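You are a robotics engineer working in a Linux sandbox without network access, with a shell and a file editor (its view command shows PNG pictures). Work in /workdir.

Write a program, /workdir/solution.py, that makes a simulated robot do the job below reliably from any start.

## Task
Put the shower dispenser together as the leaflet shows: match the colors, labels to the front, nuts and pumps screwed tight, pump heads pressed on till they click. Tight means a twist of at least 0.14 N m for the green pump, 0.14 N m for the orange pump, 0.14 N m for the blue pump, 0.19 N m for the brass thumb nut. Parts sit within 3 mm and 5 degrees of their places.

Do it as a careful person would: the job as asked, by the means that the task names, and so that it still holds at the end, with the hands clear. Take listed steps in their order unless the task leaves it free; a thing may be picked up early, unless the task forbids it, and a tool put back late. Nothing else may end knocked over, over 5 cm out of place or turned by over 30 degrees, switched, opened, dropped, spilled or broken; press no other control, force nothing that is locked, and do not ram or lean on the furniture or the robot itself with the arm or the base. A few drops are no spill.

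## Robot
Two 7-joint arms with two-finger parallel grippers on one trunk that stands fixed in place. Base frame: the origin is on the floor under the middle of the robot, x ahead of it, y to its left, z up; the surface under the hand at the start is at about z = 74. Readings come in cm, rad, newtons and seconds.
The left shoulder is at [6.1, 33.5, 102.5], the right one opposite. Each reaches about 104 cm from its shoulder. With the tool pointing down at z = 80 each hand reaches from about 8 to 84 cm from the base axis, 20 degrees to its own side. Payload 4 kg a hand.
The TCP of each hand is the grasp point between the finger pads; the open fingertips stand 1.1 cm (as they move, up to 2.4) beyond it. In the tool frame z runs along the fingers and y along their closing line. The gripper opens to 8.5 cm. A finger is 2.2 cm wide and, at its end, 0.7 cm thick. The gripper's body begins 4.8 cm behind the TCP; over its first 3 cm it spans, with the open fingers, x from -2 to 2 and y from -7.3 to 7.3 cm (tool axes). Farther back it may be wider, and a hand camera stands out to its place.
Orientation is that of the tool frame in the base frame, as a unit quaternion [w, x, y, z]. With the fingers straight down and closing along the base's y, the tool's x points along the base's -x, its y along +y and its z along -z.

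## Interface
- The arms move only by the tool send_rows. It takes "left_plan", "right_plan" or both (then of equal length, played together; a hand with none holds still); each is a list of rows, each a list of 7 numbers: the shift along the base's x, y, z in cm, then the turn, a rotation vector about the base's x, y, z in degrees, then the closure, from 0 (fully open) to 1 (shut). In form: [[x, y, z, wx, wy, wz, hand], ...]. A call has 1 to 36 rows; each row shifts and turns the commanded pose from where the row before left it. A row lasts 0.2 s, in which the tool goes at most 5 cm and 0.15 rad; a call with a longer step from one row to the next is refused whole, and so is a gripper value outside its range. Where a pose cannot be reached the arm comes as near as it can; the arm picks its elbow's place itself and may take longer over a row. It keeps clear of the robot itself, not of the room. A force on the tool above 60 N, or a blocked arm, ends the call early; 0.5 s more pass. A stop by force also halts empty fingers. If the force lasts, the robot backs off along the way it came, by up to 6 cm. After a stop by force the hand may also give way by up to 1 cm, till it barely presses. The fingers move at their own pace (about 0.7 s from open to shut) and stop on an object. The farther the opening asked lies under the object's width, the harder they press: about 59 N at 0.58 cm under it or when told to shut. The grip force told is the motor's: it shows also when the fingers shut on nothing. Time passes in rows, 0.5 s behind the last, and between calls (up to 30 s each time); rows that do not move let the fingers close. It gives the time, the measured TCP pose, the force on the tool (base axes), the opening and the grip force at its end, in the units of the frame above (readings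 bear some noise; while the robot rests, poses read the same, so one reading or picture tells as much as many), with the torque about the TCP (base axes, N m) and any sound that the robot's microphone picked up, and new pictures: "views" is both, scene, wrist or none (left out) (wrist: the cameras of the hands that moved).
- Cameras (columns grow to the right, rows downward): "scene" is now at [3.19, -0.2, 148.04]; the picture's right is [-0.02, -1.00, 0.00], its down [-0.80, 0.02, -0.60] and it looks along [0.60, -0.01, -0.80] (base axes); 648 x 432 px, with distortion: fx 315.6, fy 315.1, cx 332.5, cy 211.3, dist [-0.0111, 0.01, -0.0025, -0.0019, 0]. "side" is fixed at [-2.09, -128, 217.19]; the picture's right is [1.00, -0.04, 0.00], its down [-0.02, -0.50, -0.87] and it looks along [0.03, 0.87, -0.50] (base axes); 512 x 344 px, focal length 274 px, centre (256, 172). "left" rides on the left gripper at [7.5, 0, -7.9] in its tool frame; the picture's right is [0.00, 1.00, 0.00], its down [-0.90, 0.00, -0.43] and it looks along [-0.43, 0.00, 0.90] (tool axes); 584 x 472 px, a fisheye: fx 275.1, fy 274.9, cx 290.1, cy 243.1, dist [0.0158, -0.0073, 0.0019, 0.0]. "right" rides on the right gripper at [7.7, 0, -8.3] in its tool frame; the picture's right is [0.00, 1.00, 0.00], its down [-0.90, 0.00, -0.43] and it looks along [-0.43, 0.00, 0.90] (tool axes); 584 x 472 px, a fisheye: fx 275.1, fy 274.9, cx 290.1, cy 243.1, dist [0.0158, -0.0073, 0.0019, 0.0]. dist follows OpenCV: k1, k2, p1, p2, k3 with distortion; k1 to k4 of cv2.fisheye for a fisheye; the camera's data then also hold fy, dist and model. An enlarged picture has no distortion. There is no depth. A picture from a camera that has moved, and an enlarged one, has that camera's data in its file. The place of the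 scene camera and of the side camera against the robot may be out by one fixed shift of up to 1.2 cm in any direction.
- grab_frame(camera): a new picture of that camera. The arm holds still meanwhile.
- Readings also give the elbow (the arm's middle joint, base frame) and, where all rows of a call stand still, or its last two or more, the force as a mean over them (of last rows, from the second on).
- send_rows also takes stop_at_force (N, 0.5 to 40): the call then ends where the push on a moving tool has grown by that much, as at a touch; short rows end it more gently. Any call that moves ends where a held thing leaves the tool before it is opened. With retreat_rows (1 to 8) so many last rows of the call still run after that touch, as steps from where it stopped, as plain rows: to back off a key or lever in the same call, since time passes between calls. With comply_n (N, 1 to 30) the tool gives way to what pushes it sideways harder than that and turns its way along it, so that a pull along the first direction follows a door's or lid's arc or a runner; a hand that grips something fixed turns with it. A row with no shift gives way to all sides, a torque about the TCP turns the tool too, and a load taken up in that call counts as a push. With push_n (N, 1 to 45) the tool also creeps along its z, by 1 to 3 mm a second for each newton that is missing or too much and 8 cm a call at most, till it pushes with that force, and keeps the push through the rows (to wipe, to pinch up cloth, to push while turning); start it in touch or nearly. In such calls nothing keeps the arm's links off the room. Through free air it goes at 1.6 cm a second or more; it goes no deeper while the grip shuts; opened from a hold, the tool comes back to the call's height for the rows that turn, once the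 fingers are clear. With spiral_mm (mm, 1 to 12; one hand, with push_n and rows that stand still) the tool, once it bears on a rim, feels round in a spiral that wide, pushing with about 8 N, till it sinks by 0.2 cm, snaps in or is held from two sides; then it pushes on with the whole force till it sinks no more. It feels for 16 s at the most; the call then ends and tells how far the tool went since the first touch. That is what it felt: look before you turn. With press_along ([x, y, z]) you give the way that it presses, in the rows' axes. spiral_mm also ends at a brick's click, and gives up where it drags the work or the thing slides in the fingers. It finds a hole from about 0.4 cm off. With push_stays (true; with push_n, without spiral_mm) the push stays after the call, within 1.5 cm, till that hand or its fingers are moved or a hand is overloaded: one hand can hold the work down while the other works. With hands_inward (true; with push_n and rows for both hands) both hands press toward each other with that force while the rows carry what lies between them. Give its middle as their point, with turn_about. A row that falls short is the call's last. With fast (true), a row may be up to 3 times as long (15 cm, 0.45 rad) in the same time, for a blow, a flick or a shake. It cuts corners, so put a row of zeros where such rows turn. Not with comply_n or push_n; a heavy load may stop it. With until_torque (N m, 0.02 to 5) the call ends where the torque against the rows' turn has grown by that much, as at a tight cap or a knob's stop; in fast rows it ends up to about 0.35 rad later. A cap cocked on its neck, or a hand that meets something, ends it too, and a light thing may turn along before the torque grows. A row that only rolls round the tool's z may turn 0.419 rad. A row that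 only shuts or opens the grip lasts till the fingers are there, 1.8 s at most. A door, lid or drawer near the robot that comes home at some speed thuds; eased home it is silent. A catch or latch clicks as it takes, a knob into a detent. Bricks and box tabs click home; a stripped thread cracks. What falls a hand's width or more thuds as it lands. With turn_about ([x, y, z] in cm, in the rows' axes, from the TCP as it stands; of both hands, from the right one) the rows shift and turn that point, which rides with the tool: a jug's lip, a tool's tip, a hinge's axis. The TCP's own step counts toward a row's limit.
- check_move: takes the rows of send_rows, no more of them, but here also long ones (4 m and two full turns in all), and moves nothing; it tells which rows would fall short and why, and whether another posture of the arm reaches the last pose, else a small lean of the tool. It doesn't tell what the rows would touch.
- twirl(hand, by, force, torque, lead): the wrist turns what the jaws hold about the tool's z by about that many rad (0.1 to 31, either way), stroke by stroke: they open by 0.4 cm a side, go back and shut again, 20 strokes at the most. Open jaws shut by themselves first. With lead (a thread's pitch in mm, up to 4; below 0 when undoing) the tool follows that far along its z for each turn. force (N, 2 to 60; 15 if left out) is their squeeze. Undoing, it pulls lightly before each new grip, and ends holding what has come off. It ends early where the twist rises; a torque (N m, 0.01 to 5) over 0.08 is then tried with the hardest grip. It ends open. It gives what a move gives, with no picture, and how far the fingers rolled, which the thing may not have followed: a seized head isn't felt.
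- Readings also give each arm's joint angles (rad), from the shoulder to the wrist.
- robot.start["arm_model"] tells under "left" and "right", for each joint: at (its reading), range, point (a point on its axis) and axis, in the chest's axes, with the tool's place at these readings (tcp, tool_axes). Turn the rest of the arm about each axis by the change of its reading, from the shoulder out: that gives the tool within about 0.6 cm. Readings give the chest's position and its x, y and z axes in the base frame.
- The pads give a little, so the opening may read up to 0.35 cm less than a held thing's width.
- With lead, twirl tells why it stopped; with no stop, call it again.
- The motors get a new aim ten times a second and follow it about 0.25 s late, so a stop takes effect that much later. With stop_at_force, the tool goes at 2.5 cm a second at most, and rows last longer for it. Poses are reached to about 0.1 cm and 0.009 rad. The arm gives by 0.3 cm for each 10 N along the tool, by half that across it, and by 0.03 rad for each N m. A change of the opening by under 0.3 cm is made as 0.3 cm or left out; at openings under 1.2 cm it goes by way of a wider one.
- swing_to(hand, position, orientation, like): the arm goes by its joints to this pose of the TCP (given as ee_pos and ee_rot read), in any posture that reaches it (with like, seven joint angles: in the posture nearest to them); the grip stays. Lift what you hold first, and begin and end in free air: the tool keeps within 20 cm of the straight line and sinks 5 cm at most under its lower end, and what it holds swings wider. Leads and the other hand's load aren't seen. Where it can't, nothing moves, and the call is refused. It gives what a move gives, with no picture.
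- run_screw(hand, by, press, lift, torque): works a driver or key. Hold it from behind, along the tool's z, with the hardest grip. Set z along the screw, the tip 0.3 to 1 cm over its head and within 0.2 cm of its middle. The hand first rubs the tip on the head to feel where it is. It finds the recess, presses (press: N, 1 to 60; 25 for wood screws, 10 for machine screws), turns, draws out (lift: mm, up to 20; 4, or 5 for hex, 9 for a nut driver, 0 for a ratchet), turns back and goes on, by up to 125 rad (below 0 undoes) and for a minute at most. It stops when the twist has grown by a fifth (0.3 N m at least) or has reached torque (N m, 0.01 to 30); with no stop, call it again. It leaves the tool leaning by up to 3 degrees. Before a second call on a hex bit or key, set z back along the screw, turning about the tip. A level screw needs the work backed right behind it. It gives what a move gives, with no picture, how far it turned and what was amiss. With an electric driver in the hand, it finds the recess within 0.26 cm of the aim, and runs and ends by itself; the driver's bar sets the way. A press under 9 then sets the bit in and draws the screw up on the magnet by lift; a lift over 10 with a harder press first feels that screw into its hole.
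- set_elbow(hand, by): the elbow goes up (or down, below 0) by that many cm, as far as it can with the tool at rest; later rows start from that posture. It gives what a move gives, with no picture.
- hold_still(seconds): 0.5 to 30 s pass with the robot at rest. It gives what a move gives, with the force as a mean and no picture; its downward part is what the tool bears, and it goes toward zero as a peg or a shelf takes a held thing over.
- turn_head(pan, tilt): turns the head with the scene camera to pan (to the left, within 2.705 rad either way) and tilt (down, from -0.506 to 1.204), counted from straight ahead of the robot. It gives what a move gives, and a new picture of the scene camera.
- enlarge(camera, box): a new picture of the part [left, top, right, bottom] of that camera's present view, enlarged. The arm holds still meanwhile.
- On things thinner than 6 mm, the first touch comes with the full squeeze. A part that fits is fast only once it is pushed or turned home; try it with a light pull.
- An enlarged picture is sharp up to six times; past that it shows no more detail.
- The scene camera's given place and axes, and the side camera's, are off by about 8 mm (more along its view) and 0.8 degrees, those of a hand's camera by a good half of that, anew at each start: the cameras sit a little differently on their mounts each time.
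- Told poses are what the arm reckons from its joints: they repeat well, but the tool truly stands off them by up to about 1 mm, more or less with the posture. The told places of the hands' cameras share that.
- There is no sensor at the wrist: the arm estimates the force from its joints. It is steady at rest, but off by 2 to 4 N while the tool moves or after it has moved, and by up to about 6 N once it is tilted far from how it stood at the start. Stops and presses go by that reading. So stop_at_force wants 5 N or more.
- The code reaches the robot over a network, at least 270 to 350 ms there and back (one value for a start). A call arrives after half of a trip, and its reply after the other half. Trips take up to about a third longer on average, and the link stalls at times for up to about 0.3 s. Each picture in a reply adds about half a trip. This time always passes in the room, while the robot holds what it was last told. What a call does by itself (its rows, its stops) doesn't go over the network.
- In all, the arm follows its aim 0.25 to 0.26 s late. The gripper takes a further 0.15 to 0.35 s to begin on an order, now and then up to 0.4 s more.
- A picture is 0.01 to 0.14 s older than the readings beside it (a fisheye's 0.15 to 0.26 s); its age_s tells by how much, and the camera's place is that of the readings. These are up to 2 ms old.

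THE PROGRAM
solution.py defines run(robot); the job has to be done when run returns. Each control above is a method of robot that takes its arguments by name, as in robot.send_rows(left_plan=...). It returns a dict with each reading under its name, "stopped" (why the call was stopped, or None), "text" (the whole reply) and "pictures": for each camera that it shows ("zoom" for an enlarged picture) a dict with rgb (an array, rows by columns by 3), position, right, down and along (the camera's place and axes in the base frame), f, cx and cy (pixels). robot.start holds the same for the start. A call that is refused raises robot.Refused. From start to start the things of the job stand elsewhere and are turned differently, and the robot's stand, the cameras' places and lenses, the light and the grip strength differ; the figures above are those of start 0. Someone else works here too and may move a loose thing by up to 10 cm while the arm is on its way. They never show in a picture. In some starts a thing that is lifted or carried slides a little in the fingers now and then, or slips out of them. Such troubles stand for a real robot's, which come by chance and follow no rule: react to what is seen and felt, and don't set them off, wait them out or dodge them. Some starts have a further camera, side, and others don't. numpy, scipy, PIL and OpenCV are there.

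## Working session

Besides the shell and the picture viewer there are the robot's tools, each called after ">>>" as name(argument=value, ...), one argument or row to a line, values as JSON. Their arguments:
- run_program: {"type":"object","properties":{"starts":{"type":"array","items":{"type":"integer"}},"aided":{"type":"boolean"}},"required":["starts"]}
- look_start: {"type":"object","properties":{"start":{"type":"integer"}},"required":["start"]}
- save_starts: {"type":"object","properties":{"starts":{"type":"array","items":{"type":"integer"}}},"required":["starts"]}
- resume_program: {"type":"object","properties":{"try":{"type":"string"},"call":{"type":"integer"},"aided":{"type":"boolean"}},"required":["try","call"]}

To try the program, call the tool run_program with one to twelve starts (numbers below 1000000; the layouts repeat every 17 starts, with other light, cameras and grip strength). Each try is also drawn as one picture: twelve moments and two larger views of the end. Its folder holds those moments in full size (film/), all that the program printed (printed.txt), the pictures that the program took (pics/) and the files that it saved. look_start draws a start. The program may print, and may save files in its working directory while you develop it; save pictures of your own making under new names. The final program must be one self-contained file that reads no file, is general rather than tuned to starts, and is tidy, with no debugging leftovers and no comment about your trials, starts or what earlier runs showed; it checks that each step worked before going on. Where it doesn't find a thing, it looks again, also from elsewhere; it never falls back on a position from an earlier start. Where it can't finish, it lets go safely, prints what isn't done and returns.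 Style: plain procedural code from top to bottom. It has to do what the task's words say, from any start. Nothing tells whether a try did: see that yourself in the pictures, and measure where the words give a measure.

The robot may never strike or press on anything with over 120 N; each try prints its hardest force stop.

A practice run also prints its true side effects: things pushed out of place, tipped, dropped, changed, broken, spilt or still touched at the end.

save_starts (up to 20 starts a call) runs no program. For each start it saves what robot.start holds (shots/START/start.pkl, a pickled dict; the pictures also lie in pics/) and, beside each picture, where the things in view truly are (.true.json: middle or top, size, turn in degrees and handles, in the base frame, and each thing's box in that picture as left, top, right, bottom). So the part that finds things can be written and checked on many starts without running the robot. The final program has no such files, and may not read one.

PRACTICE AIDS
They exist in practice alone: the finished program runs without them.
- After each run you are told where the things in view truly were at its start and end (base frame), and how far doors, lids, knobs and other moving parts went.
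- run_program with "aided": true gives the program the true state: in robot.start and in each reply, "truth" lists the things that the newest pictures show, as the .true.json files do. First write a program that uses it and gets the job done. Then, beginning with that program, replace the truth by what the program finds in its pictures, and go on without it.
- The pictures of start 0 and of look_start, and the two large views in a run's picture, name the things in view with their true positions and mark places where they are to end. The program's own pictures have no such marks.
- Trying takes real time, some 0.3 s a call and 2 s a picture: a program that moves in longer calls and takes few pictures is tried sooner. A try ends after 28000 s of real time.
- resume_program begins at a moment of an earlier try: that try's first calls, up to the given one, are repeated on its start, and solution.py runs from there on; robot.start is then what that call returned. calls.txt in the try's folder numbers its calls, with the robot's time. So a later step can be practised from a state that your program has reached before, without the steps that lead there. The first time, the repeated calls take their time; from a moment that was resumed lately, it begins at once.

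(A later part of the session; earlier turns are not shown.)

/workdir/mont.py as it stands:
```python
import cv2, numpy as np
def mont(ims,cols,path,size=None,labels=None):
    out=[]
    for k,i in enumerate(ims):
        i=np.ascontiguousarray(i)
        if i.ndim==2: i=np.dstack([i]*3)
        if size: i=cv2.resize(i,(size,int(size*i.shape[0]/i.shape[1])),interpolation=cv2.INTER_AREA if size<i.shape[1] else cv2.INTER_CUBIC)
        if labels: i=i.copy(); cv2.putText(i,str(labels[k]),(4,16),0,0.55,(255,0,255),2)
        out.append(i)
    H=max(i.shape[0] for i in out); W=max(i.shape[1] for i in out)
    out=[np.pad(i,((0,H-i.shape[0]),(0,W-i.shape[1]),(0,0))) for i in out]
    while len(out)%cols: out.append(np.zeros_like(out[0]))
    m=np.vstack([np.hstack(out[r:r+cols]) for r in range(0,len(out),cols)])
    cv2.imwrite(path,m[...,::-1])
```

View /workdir/pics/A.png

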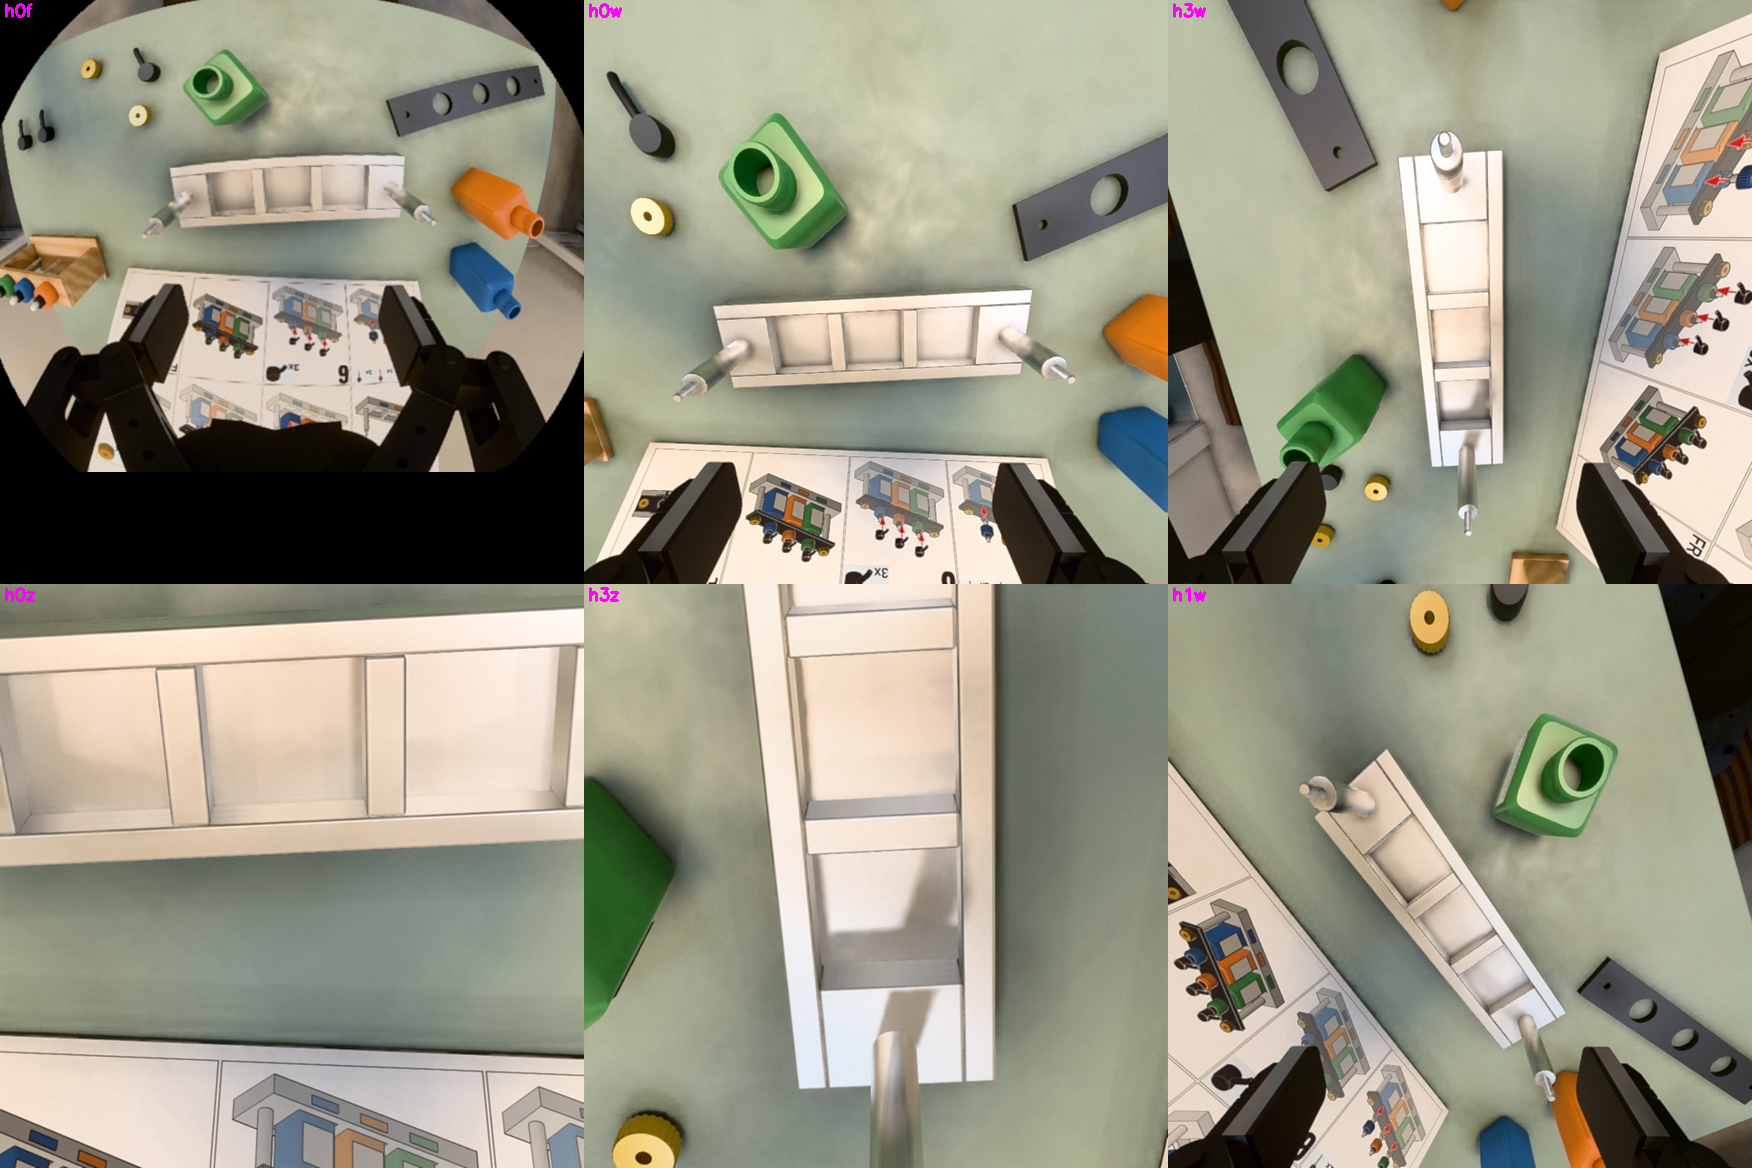

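View /workdir/pics/B.png

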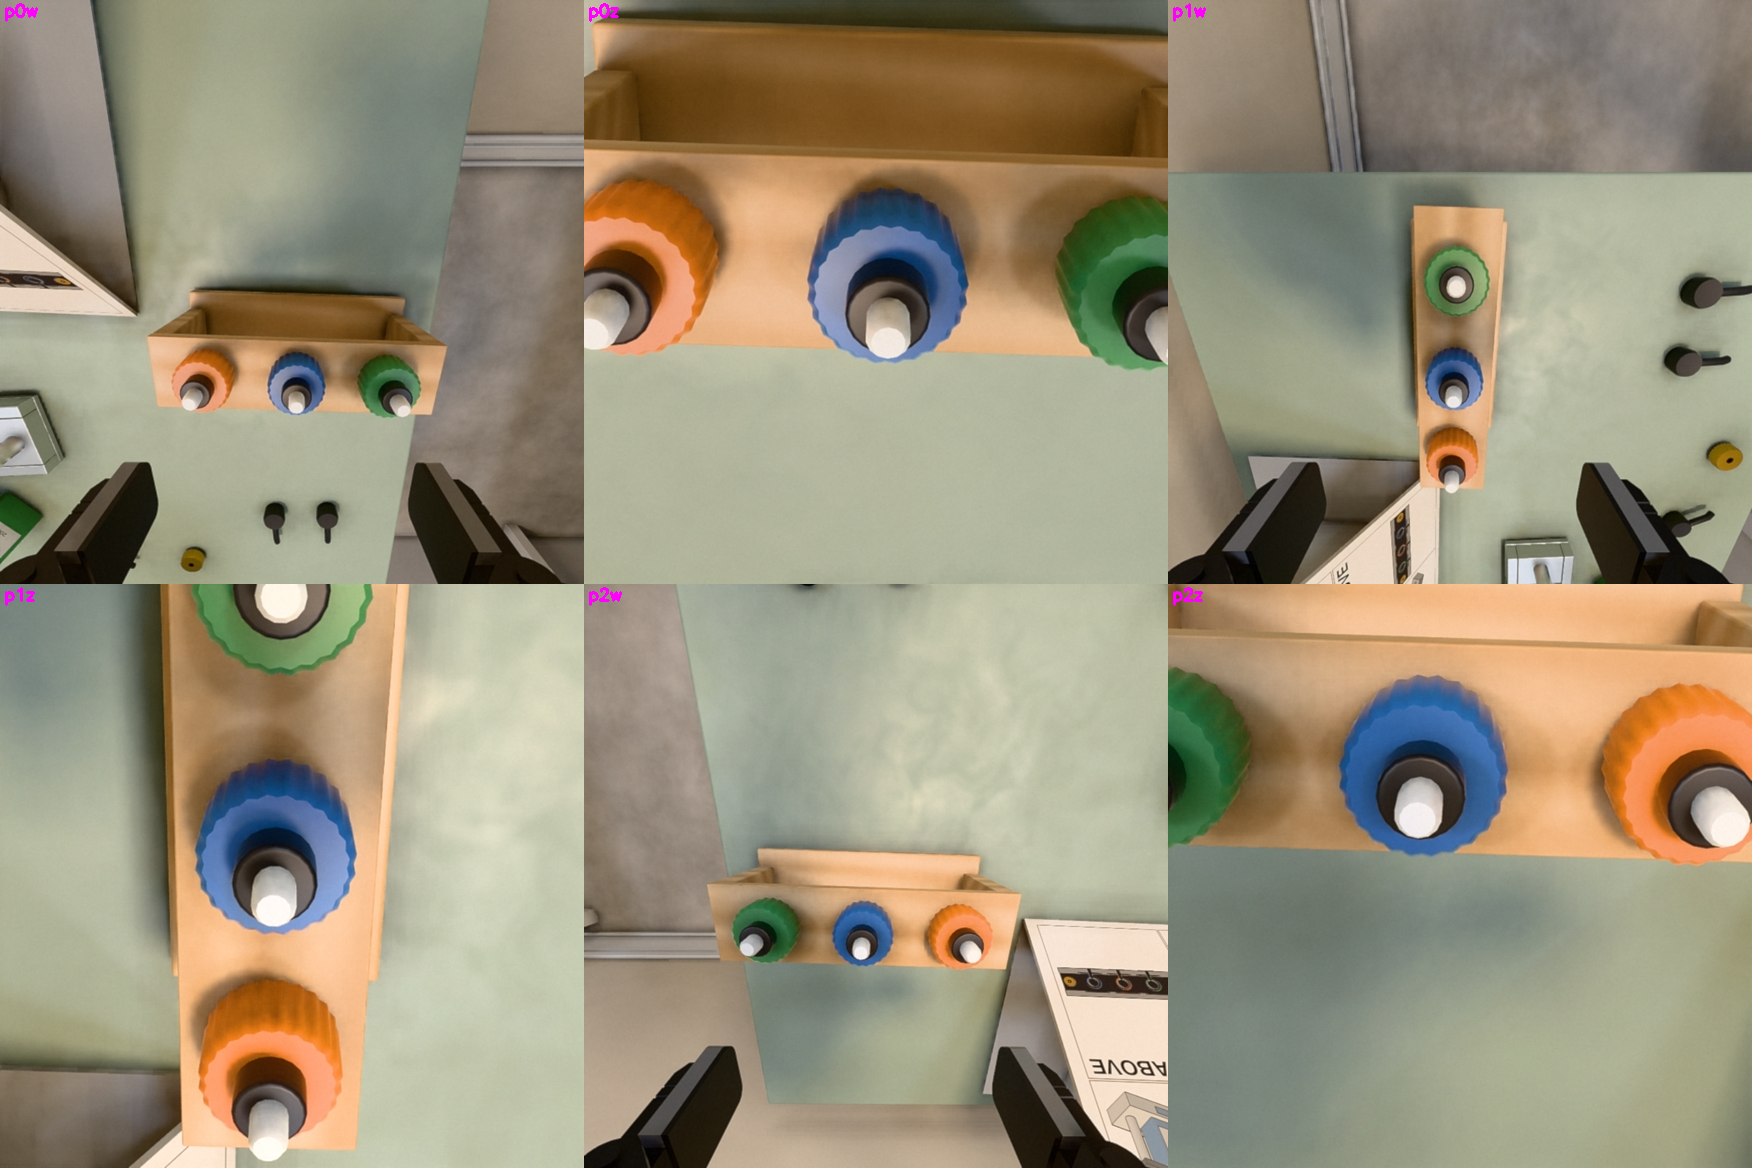

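View /workdir/pics/C.png

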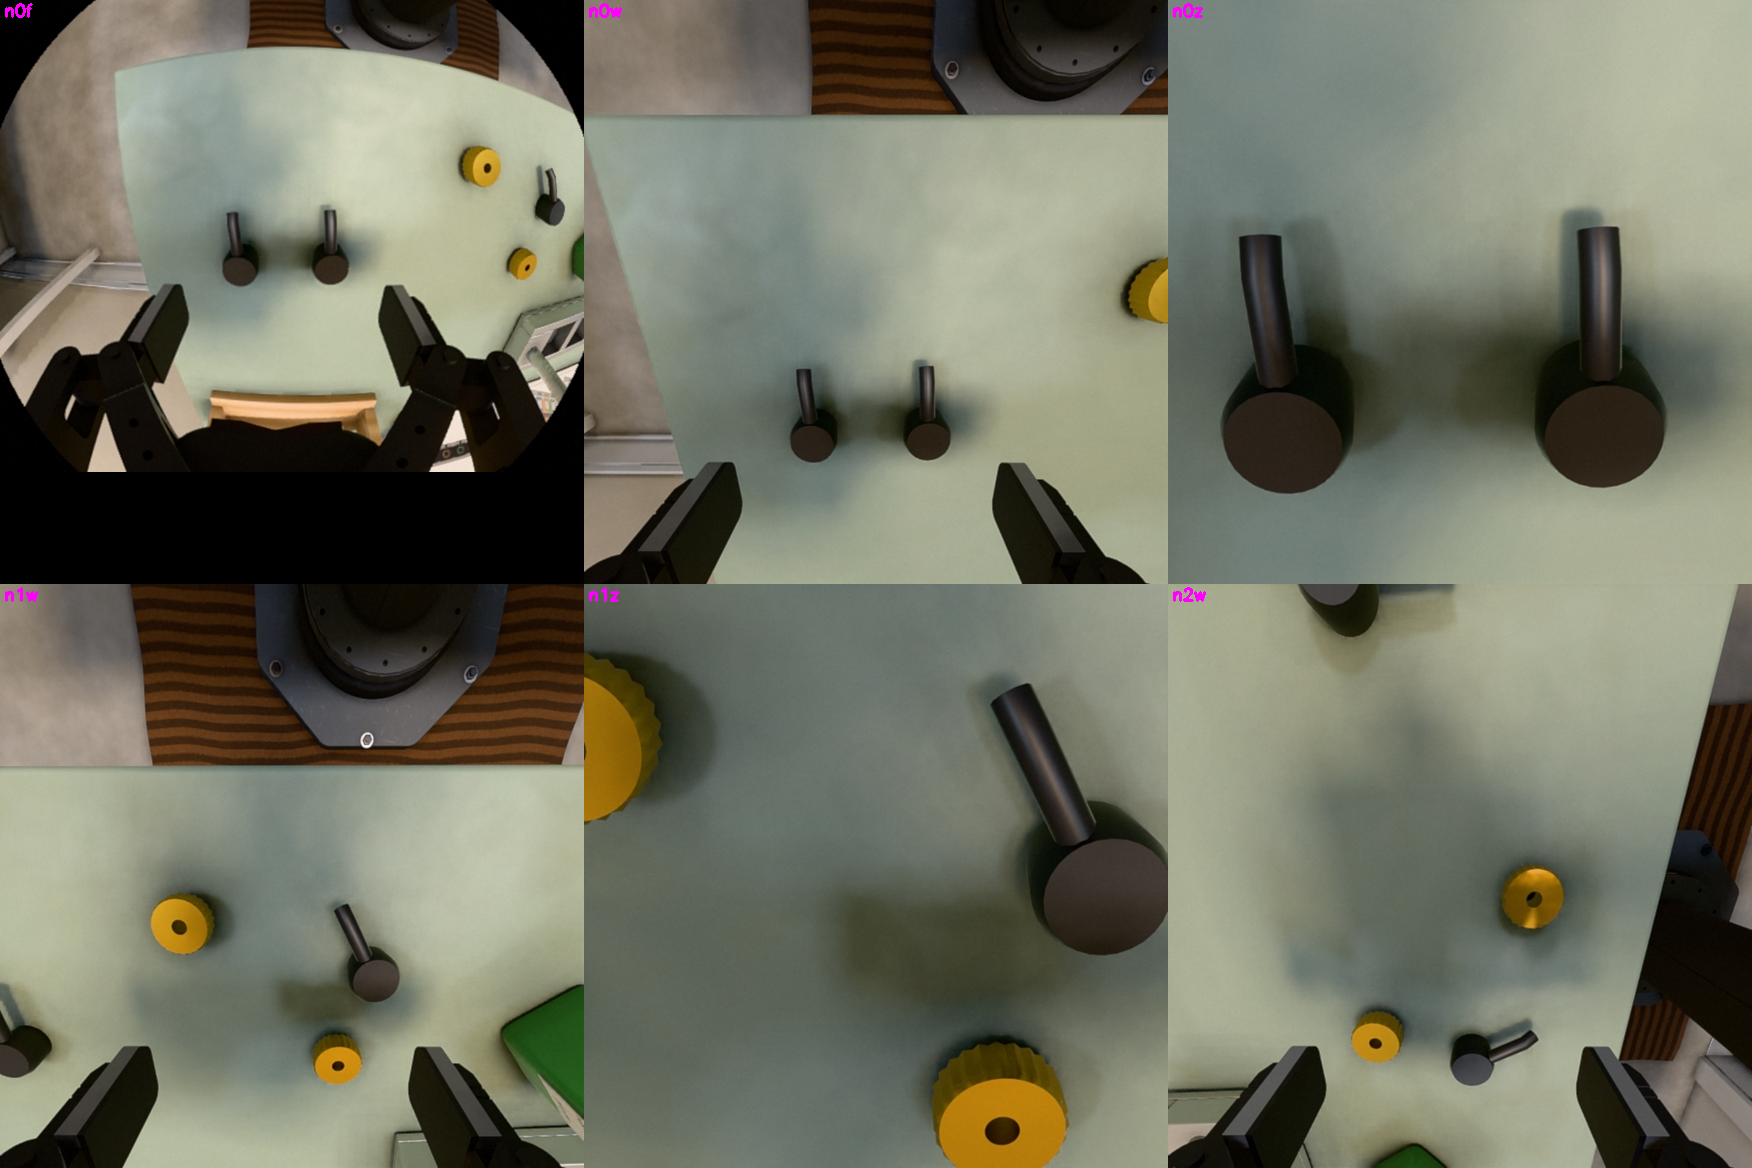

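View /workdir/pics/D.png

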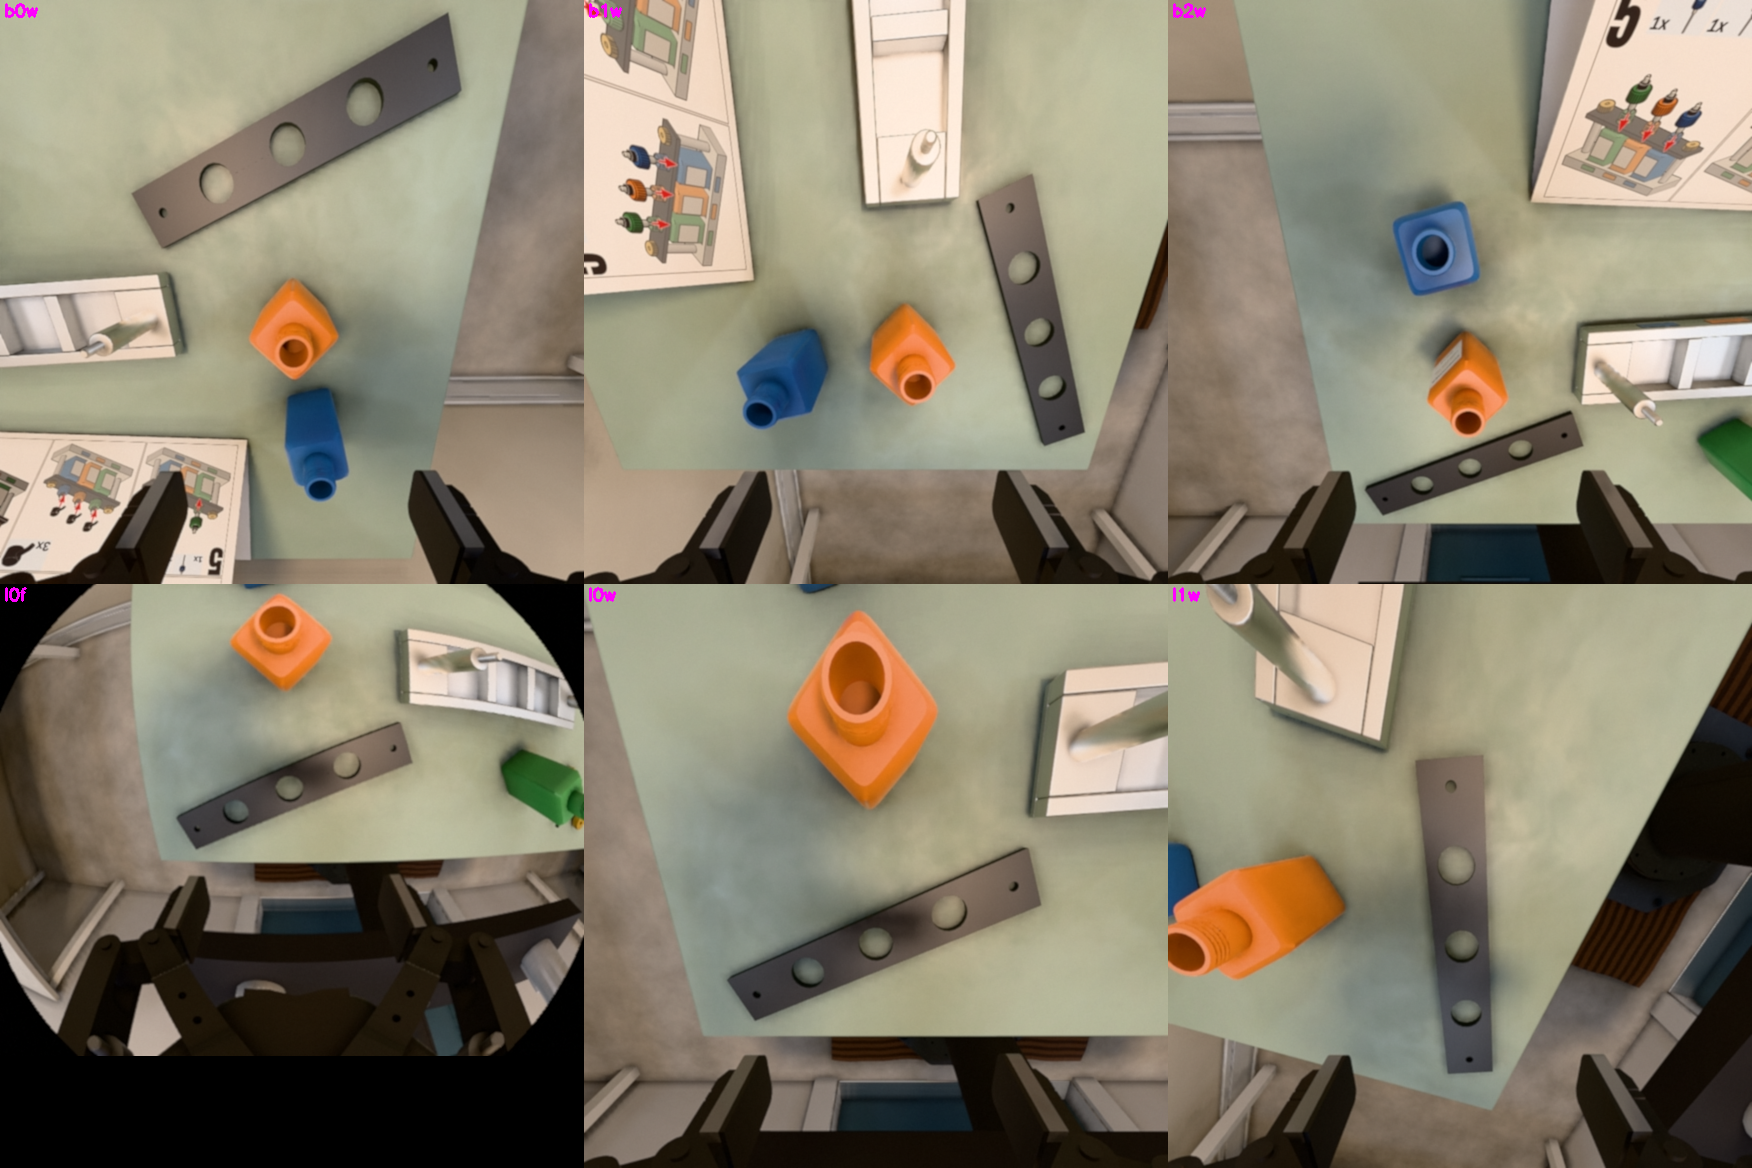

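View /workdir/pics/E.png

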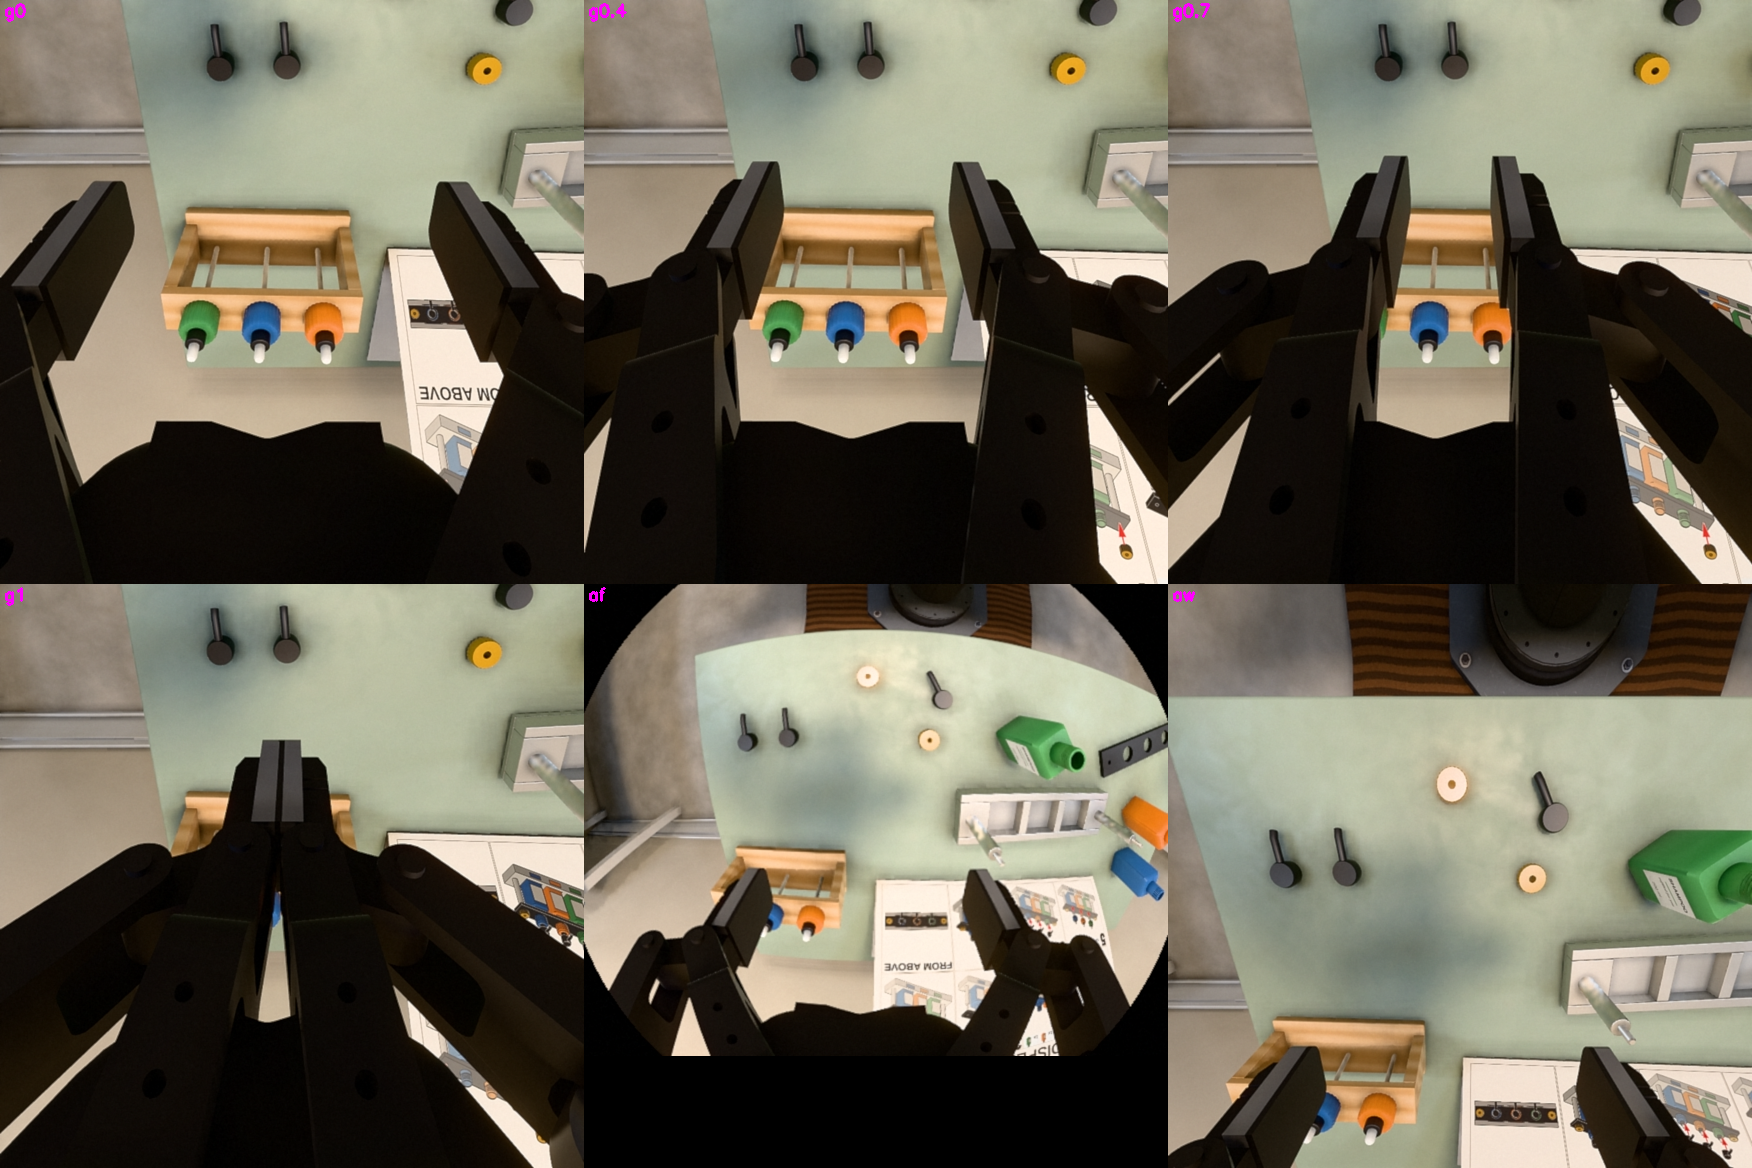

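```bash
cd /workdir; cat > geo.py <<'E'
import numpy as np, cv2, pickle
from scipy.spatial.transform import Rotation as Rot
from scipy.optimize import least_squares
def axes(p):
    M=np.array([p['right'],p['down'],p['along']],float).T
    u,_,v=np.linalg.svd(M); return u@v
def campose(p,d=np.zeros(6)):
    R=axes(p); return R@Rot.from_rotvec(d[3:]).as_matrix(), np.array(p['position'])+R@d[:3]
def proj(p,X,d=np.zeros(6)):
    R,c=campose(p,d); Q=(np.atleast_2d(X)-c)@R
    if p.get('model')=='fisheye':
        r=np.hypot(Q[:,0],Q[:,1])+1e-9; t=np.arctan2(r,Q[:,2]); k=p['dist']
        s=t*(1+k[0]*t**2+k[1]*t**4+k[2]*t**6+k[3]*t**8)/r
        return np.c_[p['f']*Q[:,0]*s+p['cx'],p['fy']*Q[:,1]*s+p['cy']]
    return np.c_[p['f']*Q[:,0]/Q[:,2]+p['cx'],p['f']*Q[:,1]/Q[:,2]+p['cy']]
def rays(p,uv,d=np.zeros(6)):
    R,c=campose(p,d); uv=np.atleast_2d(uv).astype(float)
    x=(uv[:,0]-p['cx'])/p['f']; y=(uv[:,1]-p['cy'])/p.get('fy',p['f'])
    if p.get('model')=='fisheye':
        td=np.hypot(x,y)+1e-9; t=td.copy(); k=p['dist']
        for _ in range(6): t=td/(1+k[0]*t**2+k[1]*t**4+k[2]*t**6+k[3]*t**8)
        v=np.c_[x/td*np.sin(t),y/td*np.sin(t),np.cos(t)]
    else:
        v=np.c_[x,y,np.ones_like(x)]; v/=np.linalg.norm(v,axis=1)[:,None]
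    return c,v@R.T
def onplane(p,uv,z,d=np.zeros(6)):
    c,v=rays(p,uv,d); return c+v*((z-c[2])/v[:,2])[:,None]
def tri(obs):
    A=np.zeros((3,3)); b=np.zeros(3)
    for c,v in obs:
        M=np.eye(3)-np.outer(v,v); A+=M; b+=M@c
    return np.linalg.solve(A,b)
E
cat > ba.py <<'E'
from geo import *
import itertools,sys
L=pickle.load(open('log003.pkl','rb'))
for hand in ('right','left'):
    P=[l for l in L if l['hand']==hand and l['name'][-1] in 'wf' and l['name'][0]!='g']
    sift=cv2.SIFT_create(1500,contrastThreshold=0.02)
    F=[]
    for l in P:
        g=cv2.cvtColor(l['pic']['rgb'],cv2.COLOR_RGB2GRAY)
        m=cv2.erode((cv2.GaussianBlur(g,(0,0),3)>50).astype(np.uint8),np.ones((9,9)))
        k,d=sift.detectAndCompute(g,m); F.append((np.array([q.pt for q in k])-0.25,d))
    pairs=[]
    for i,j in itertools.combinations(range(len(P)),2):
        a,b=P[i]['pic'],P[j]['pic']
        if np.linalg.norm(a['position']-b['position'])<3: continue
        ms=cv2.BFMatcher().knnMatch(F[i][1],F[j][1],2)
        ms=[m for m,n in ms if m.distance<0.7*n.distance]
        if len(ms)<5: continue
        ua=F[i][0][[m.queryIdx for m in ms]]; ub=F[j][0][[m.trainIdx for m in ms]]
        pairs.append((a,b,ua,ub))
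    def res(x):
        out=[]
        d=x[:6]
        for a,b,ua,ub in pairs:
            ca,va=rays(a,ua+x[6:8],d); cb,vb=rays(b,ub+x[6:8],d)
            t=cb-ca; t/=np.linalg.norm(t)
            na=np.cross(t,va); nb=np.cross(t,vb)
            e=np.sum(na*vb,1)/np.sqrt(np.sum(na**2,1)+np.sum(nb**2,1)+1e-6)
            out.append(e*300)
        return np.concatenate(out+[x[6:8]*1000])
    x=np.zeros(8)
    for s in (5,2,0.7,0.3):
        r=least_squares(res,x,loss='cauchy',f_scale=s,x_scale=[1,1,1,.02,.02,.02,1,1]); x=r.x
        e=np.abs(res(x)); print(hand,s,np.round(x[:3],3),np.round(np.degrees(x[3:6]),3),x[6:].round(2),len(e),np.median(e),np.mean(e<1))
    np.save(f'd0_{hand}.npy',x[:6])
E
time python3 ba.py
```

```text
right 5 [ 0.31  -1.842  5.52 ] [ 0.226 -0.019 -0.17 ] [ 0. -0.] 12627 22.229031119029987 0.2469311792191336
right 2 [0.38  0.208 0.895] [-0.103 -0.128 -0.123] [0. 0.] 12627 22.308375339141197 0.2600776114674903
right 0.7 [0.385 0.517 0.171] [-0.177 -0.138 -0.1  ] [0. 0.] 12627 22.23452330952404 0.2594440484675695
right 0.3 [0.386 0.575 0.036] [-0.192 -0.143 -0.092] [0. 0.] 12627 22.23708189582008 0.259048071592619
left 5 [  0.079   5.52  -13.475] [-0.198 -0.636  0.18 ] [-0.  0.] 1329 6.175042859446473 0.35590669676448455
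left 2 [ -0.112   4.41  -11.558] [-0.525 -0.335  0.136] [0. 0.] 1329 6.425193895503056 0.41384499623777277
left 0.7 [ -0.159   4.588 -11.948] [-0.546 -0.287  0.188] [0. 0.] 1329 6.400952667107146 0.4108352144469526
left 0.3 [ -0.172   4.89  -12.568] [-0.541 -0.279  0.206] [ 0. -0.] 1329 6.410077511973936 0.41008276899924756
real	0m27.133s
user	0m33.320s
sys	0m0.448s
```

```bash
cd /workdir; cat > m1.py <<'E'
from geo import *
from mont import mont
L={l['name']:l for l in pickle.load(open('log003.pkl','rb'))}
d=np.load('d0_right.npy')
def T(*obs):
    return tri([(lambda cv:(cv[0],cv[1][0]))(rays(L[n]['pic'],uv,d)) for n,uv in obs]).round(2)
print('stem',T(('p0z',(887-584,339)),('p1z',(273,905-584)),('p2z',(1417-1168,817-584))))
print('nut',T(('n1z',(1002-584,1130-584)),('n2w',(1375-1168,1043-584)),('h0w',(648-584,216))))
print('stud',T(('h0w',(677-584,398)),('h3w',(1467-1168,531)),('h1w',(1304-1168,789-584))))
print('stud',T(('h0w',(1073-584,379)),('h3w',(1444-1168,137)),('h1w',(1551-1168,1097-584))))
print('corner',T(('h0w',(732-584,389)),('h3z',(993-584,1079-584)),('h1w',(1315-1168,816-584))))
# ortho of holder
def ortho(p,c,yaw,z,w,h,s,d):
    u,v=np.meshgrid(np.arange(w*s)/s-w/2,h/2-np.arange(h*s)/s)
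    a=np.radians(yaw); X=np.c_[c[0]+u.ravel()*np.cos(a)-v.ravel()*np.sin(a),c[1]+u.ravel()*np.sin(a)+v.ravel()*np.cos(a),np.full(u.size,z)]
    uv=proj(p,X,d).astype(np.float32).reshape(*u.shape,2)
    return cv2.remap(p['rgb'],uv,None,cv2.INTER_CUBIC)
E
python3 m1.py
```

```text
stem [ 68.03 -32.29  88.54]
nut [ 49.08 -12.99  75.95]
stud [58.9  -6.98 87.67]
stud [57.63 15.42 87.6 ]
corner [62.5  -8.3  77.49]
```

```bash
cd /workdir; cat >> m1.py <<'E'
d[:3]+=0.45*np.array([0,-0.43,0.902]); np.save('d1_right.npy',d)
def grid(im,w,h,s,step=1):
    im=im.copy()
    for x in np.arange(-int(w/2),int(w/2)+1,step):
        X=int(round((x+w/2)*s)); cv2.line(im,(X,0),(X,8),(255,0,0),1); cv2.putText(im,'%d'%x,(X-5,20),0,0.35,(255,0,0))
    for y in np.arange(-int(h/2),int(h/2)+1,step):
        Y=int(round((h/2-y)*s)); cv2.line(im,(0,Y),(8,Y),(255,0,0),1); cv2.putText(im,'%d'%y,(10,Y+4),0,0.35,(255,0,0))
    return im
ims=[grid(ortho(L[n]['pic'],(58.26,4.2),93.25,z,28,9,50,d),28,9,50) for n,z in [('h0w',77),('h3w',77),('h1w',77)]]
mont(ims,1,'pics/t.png')
E
python3 m1.py
```

```text
stem [ 68.03 -32.29  88.54]
nut [ 49.08 -12.99  75.95]
stud [58.9  -6.98 87.67]
stud [57.63 15.42 87.6 ]
corner [62.5  -8.3  77.49]
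```

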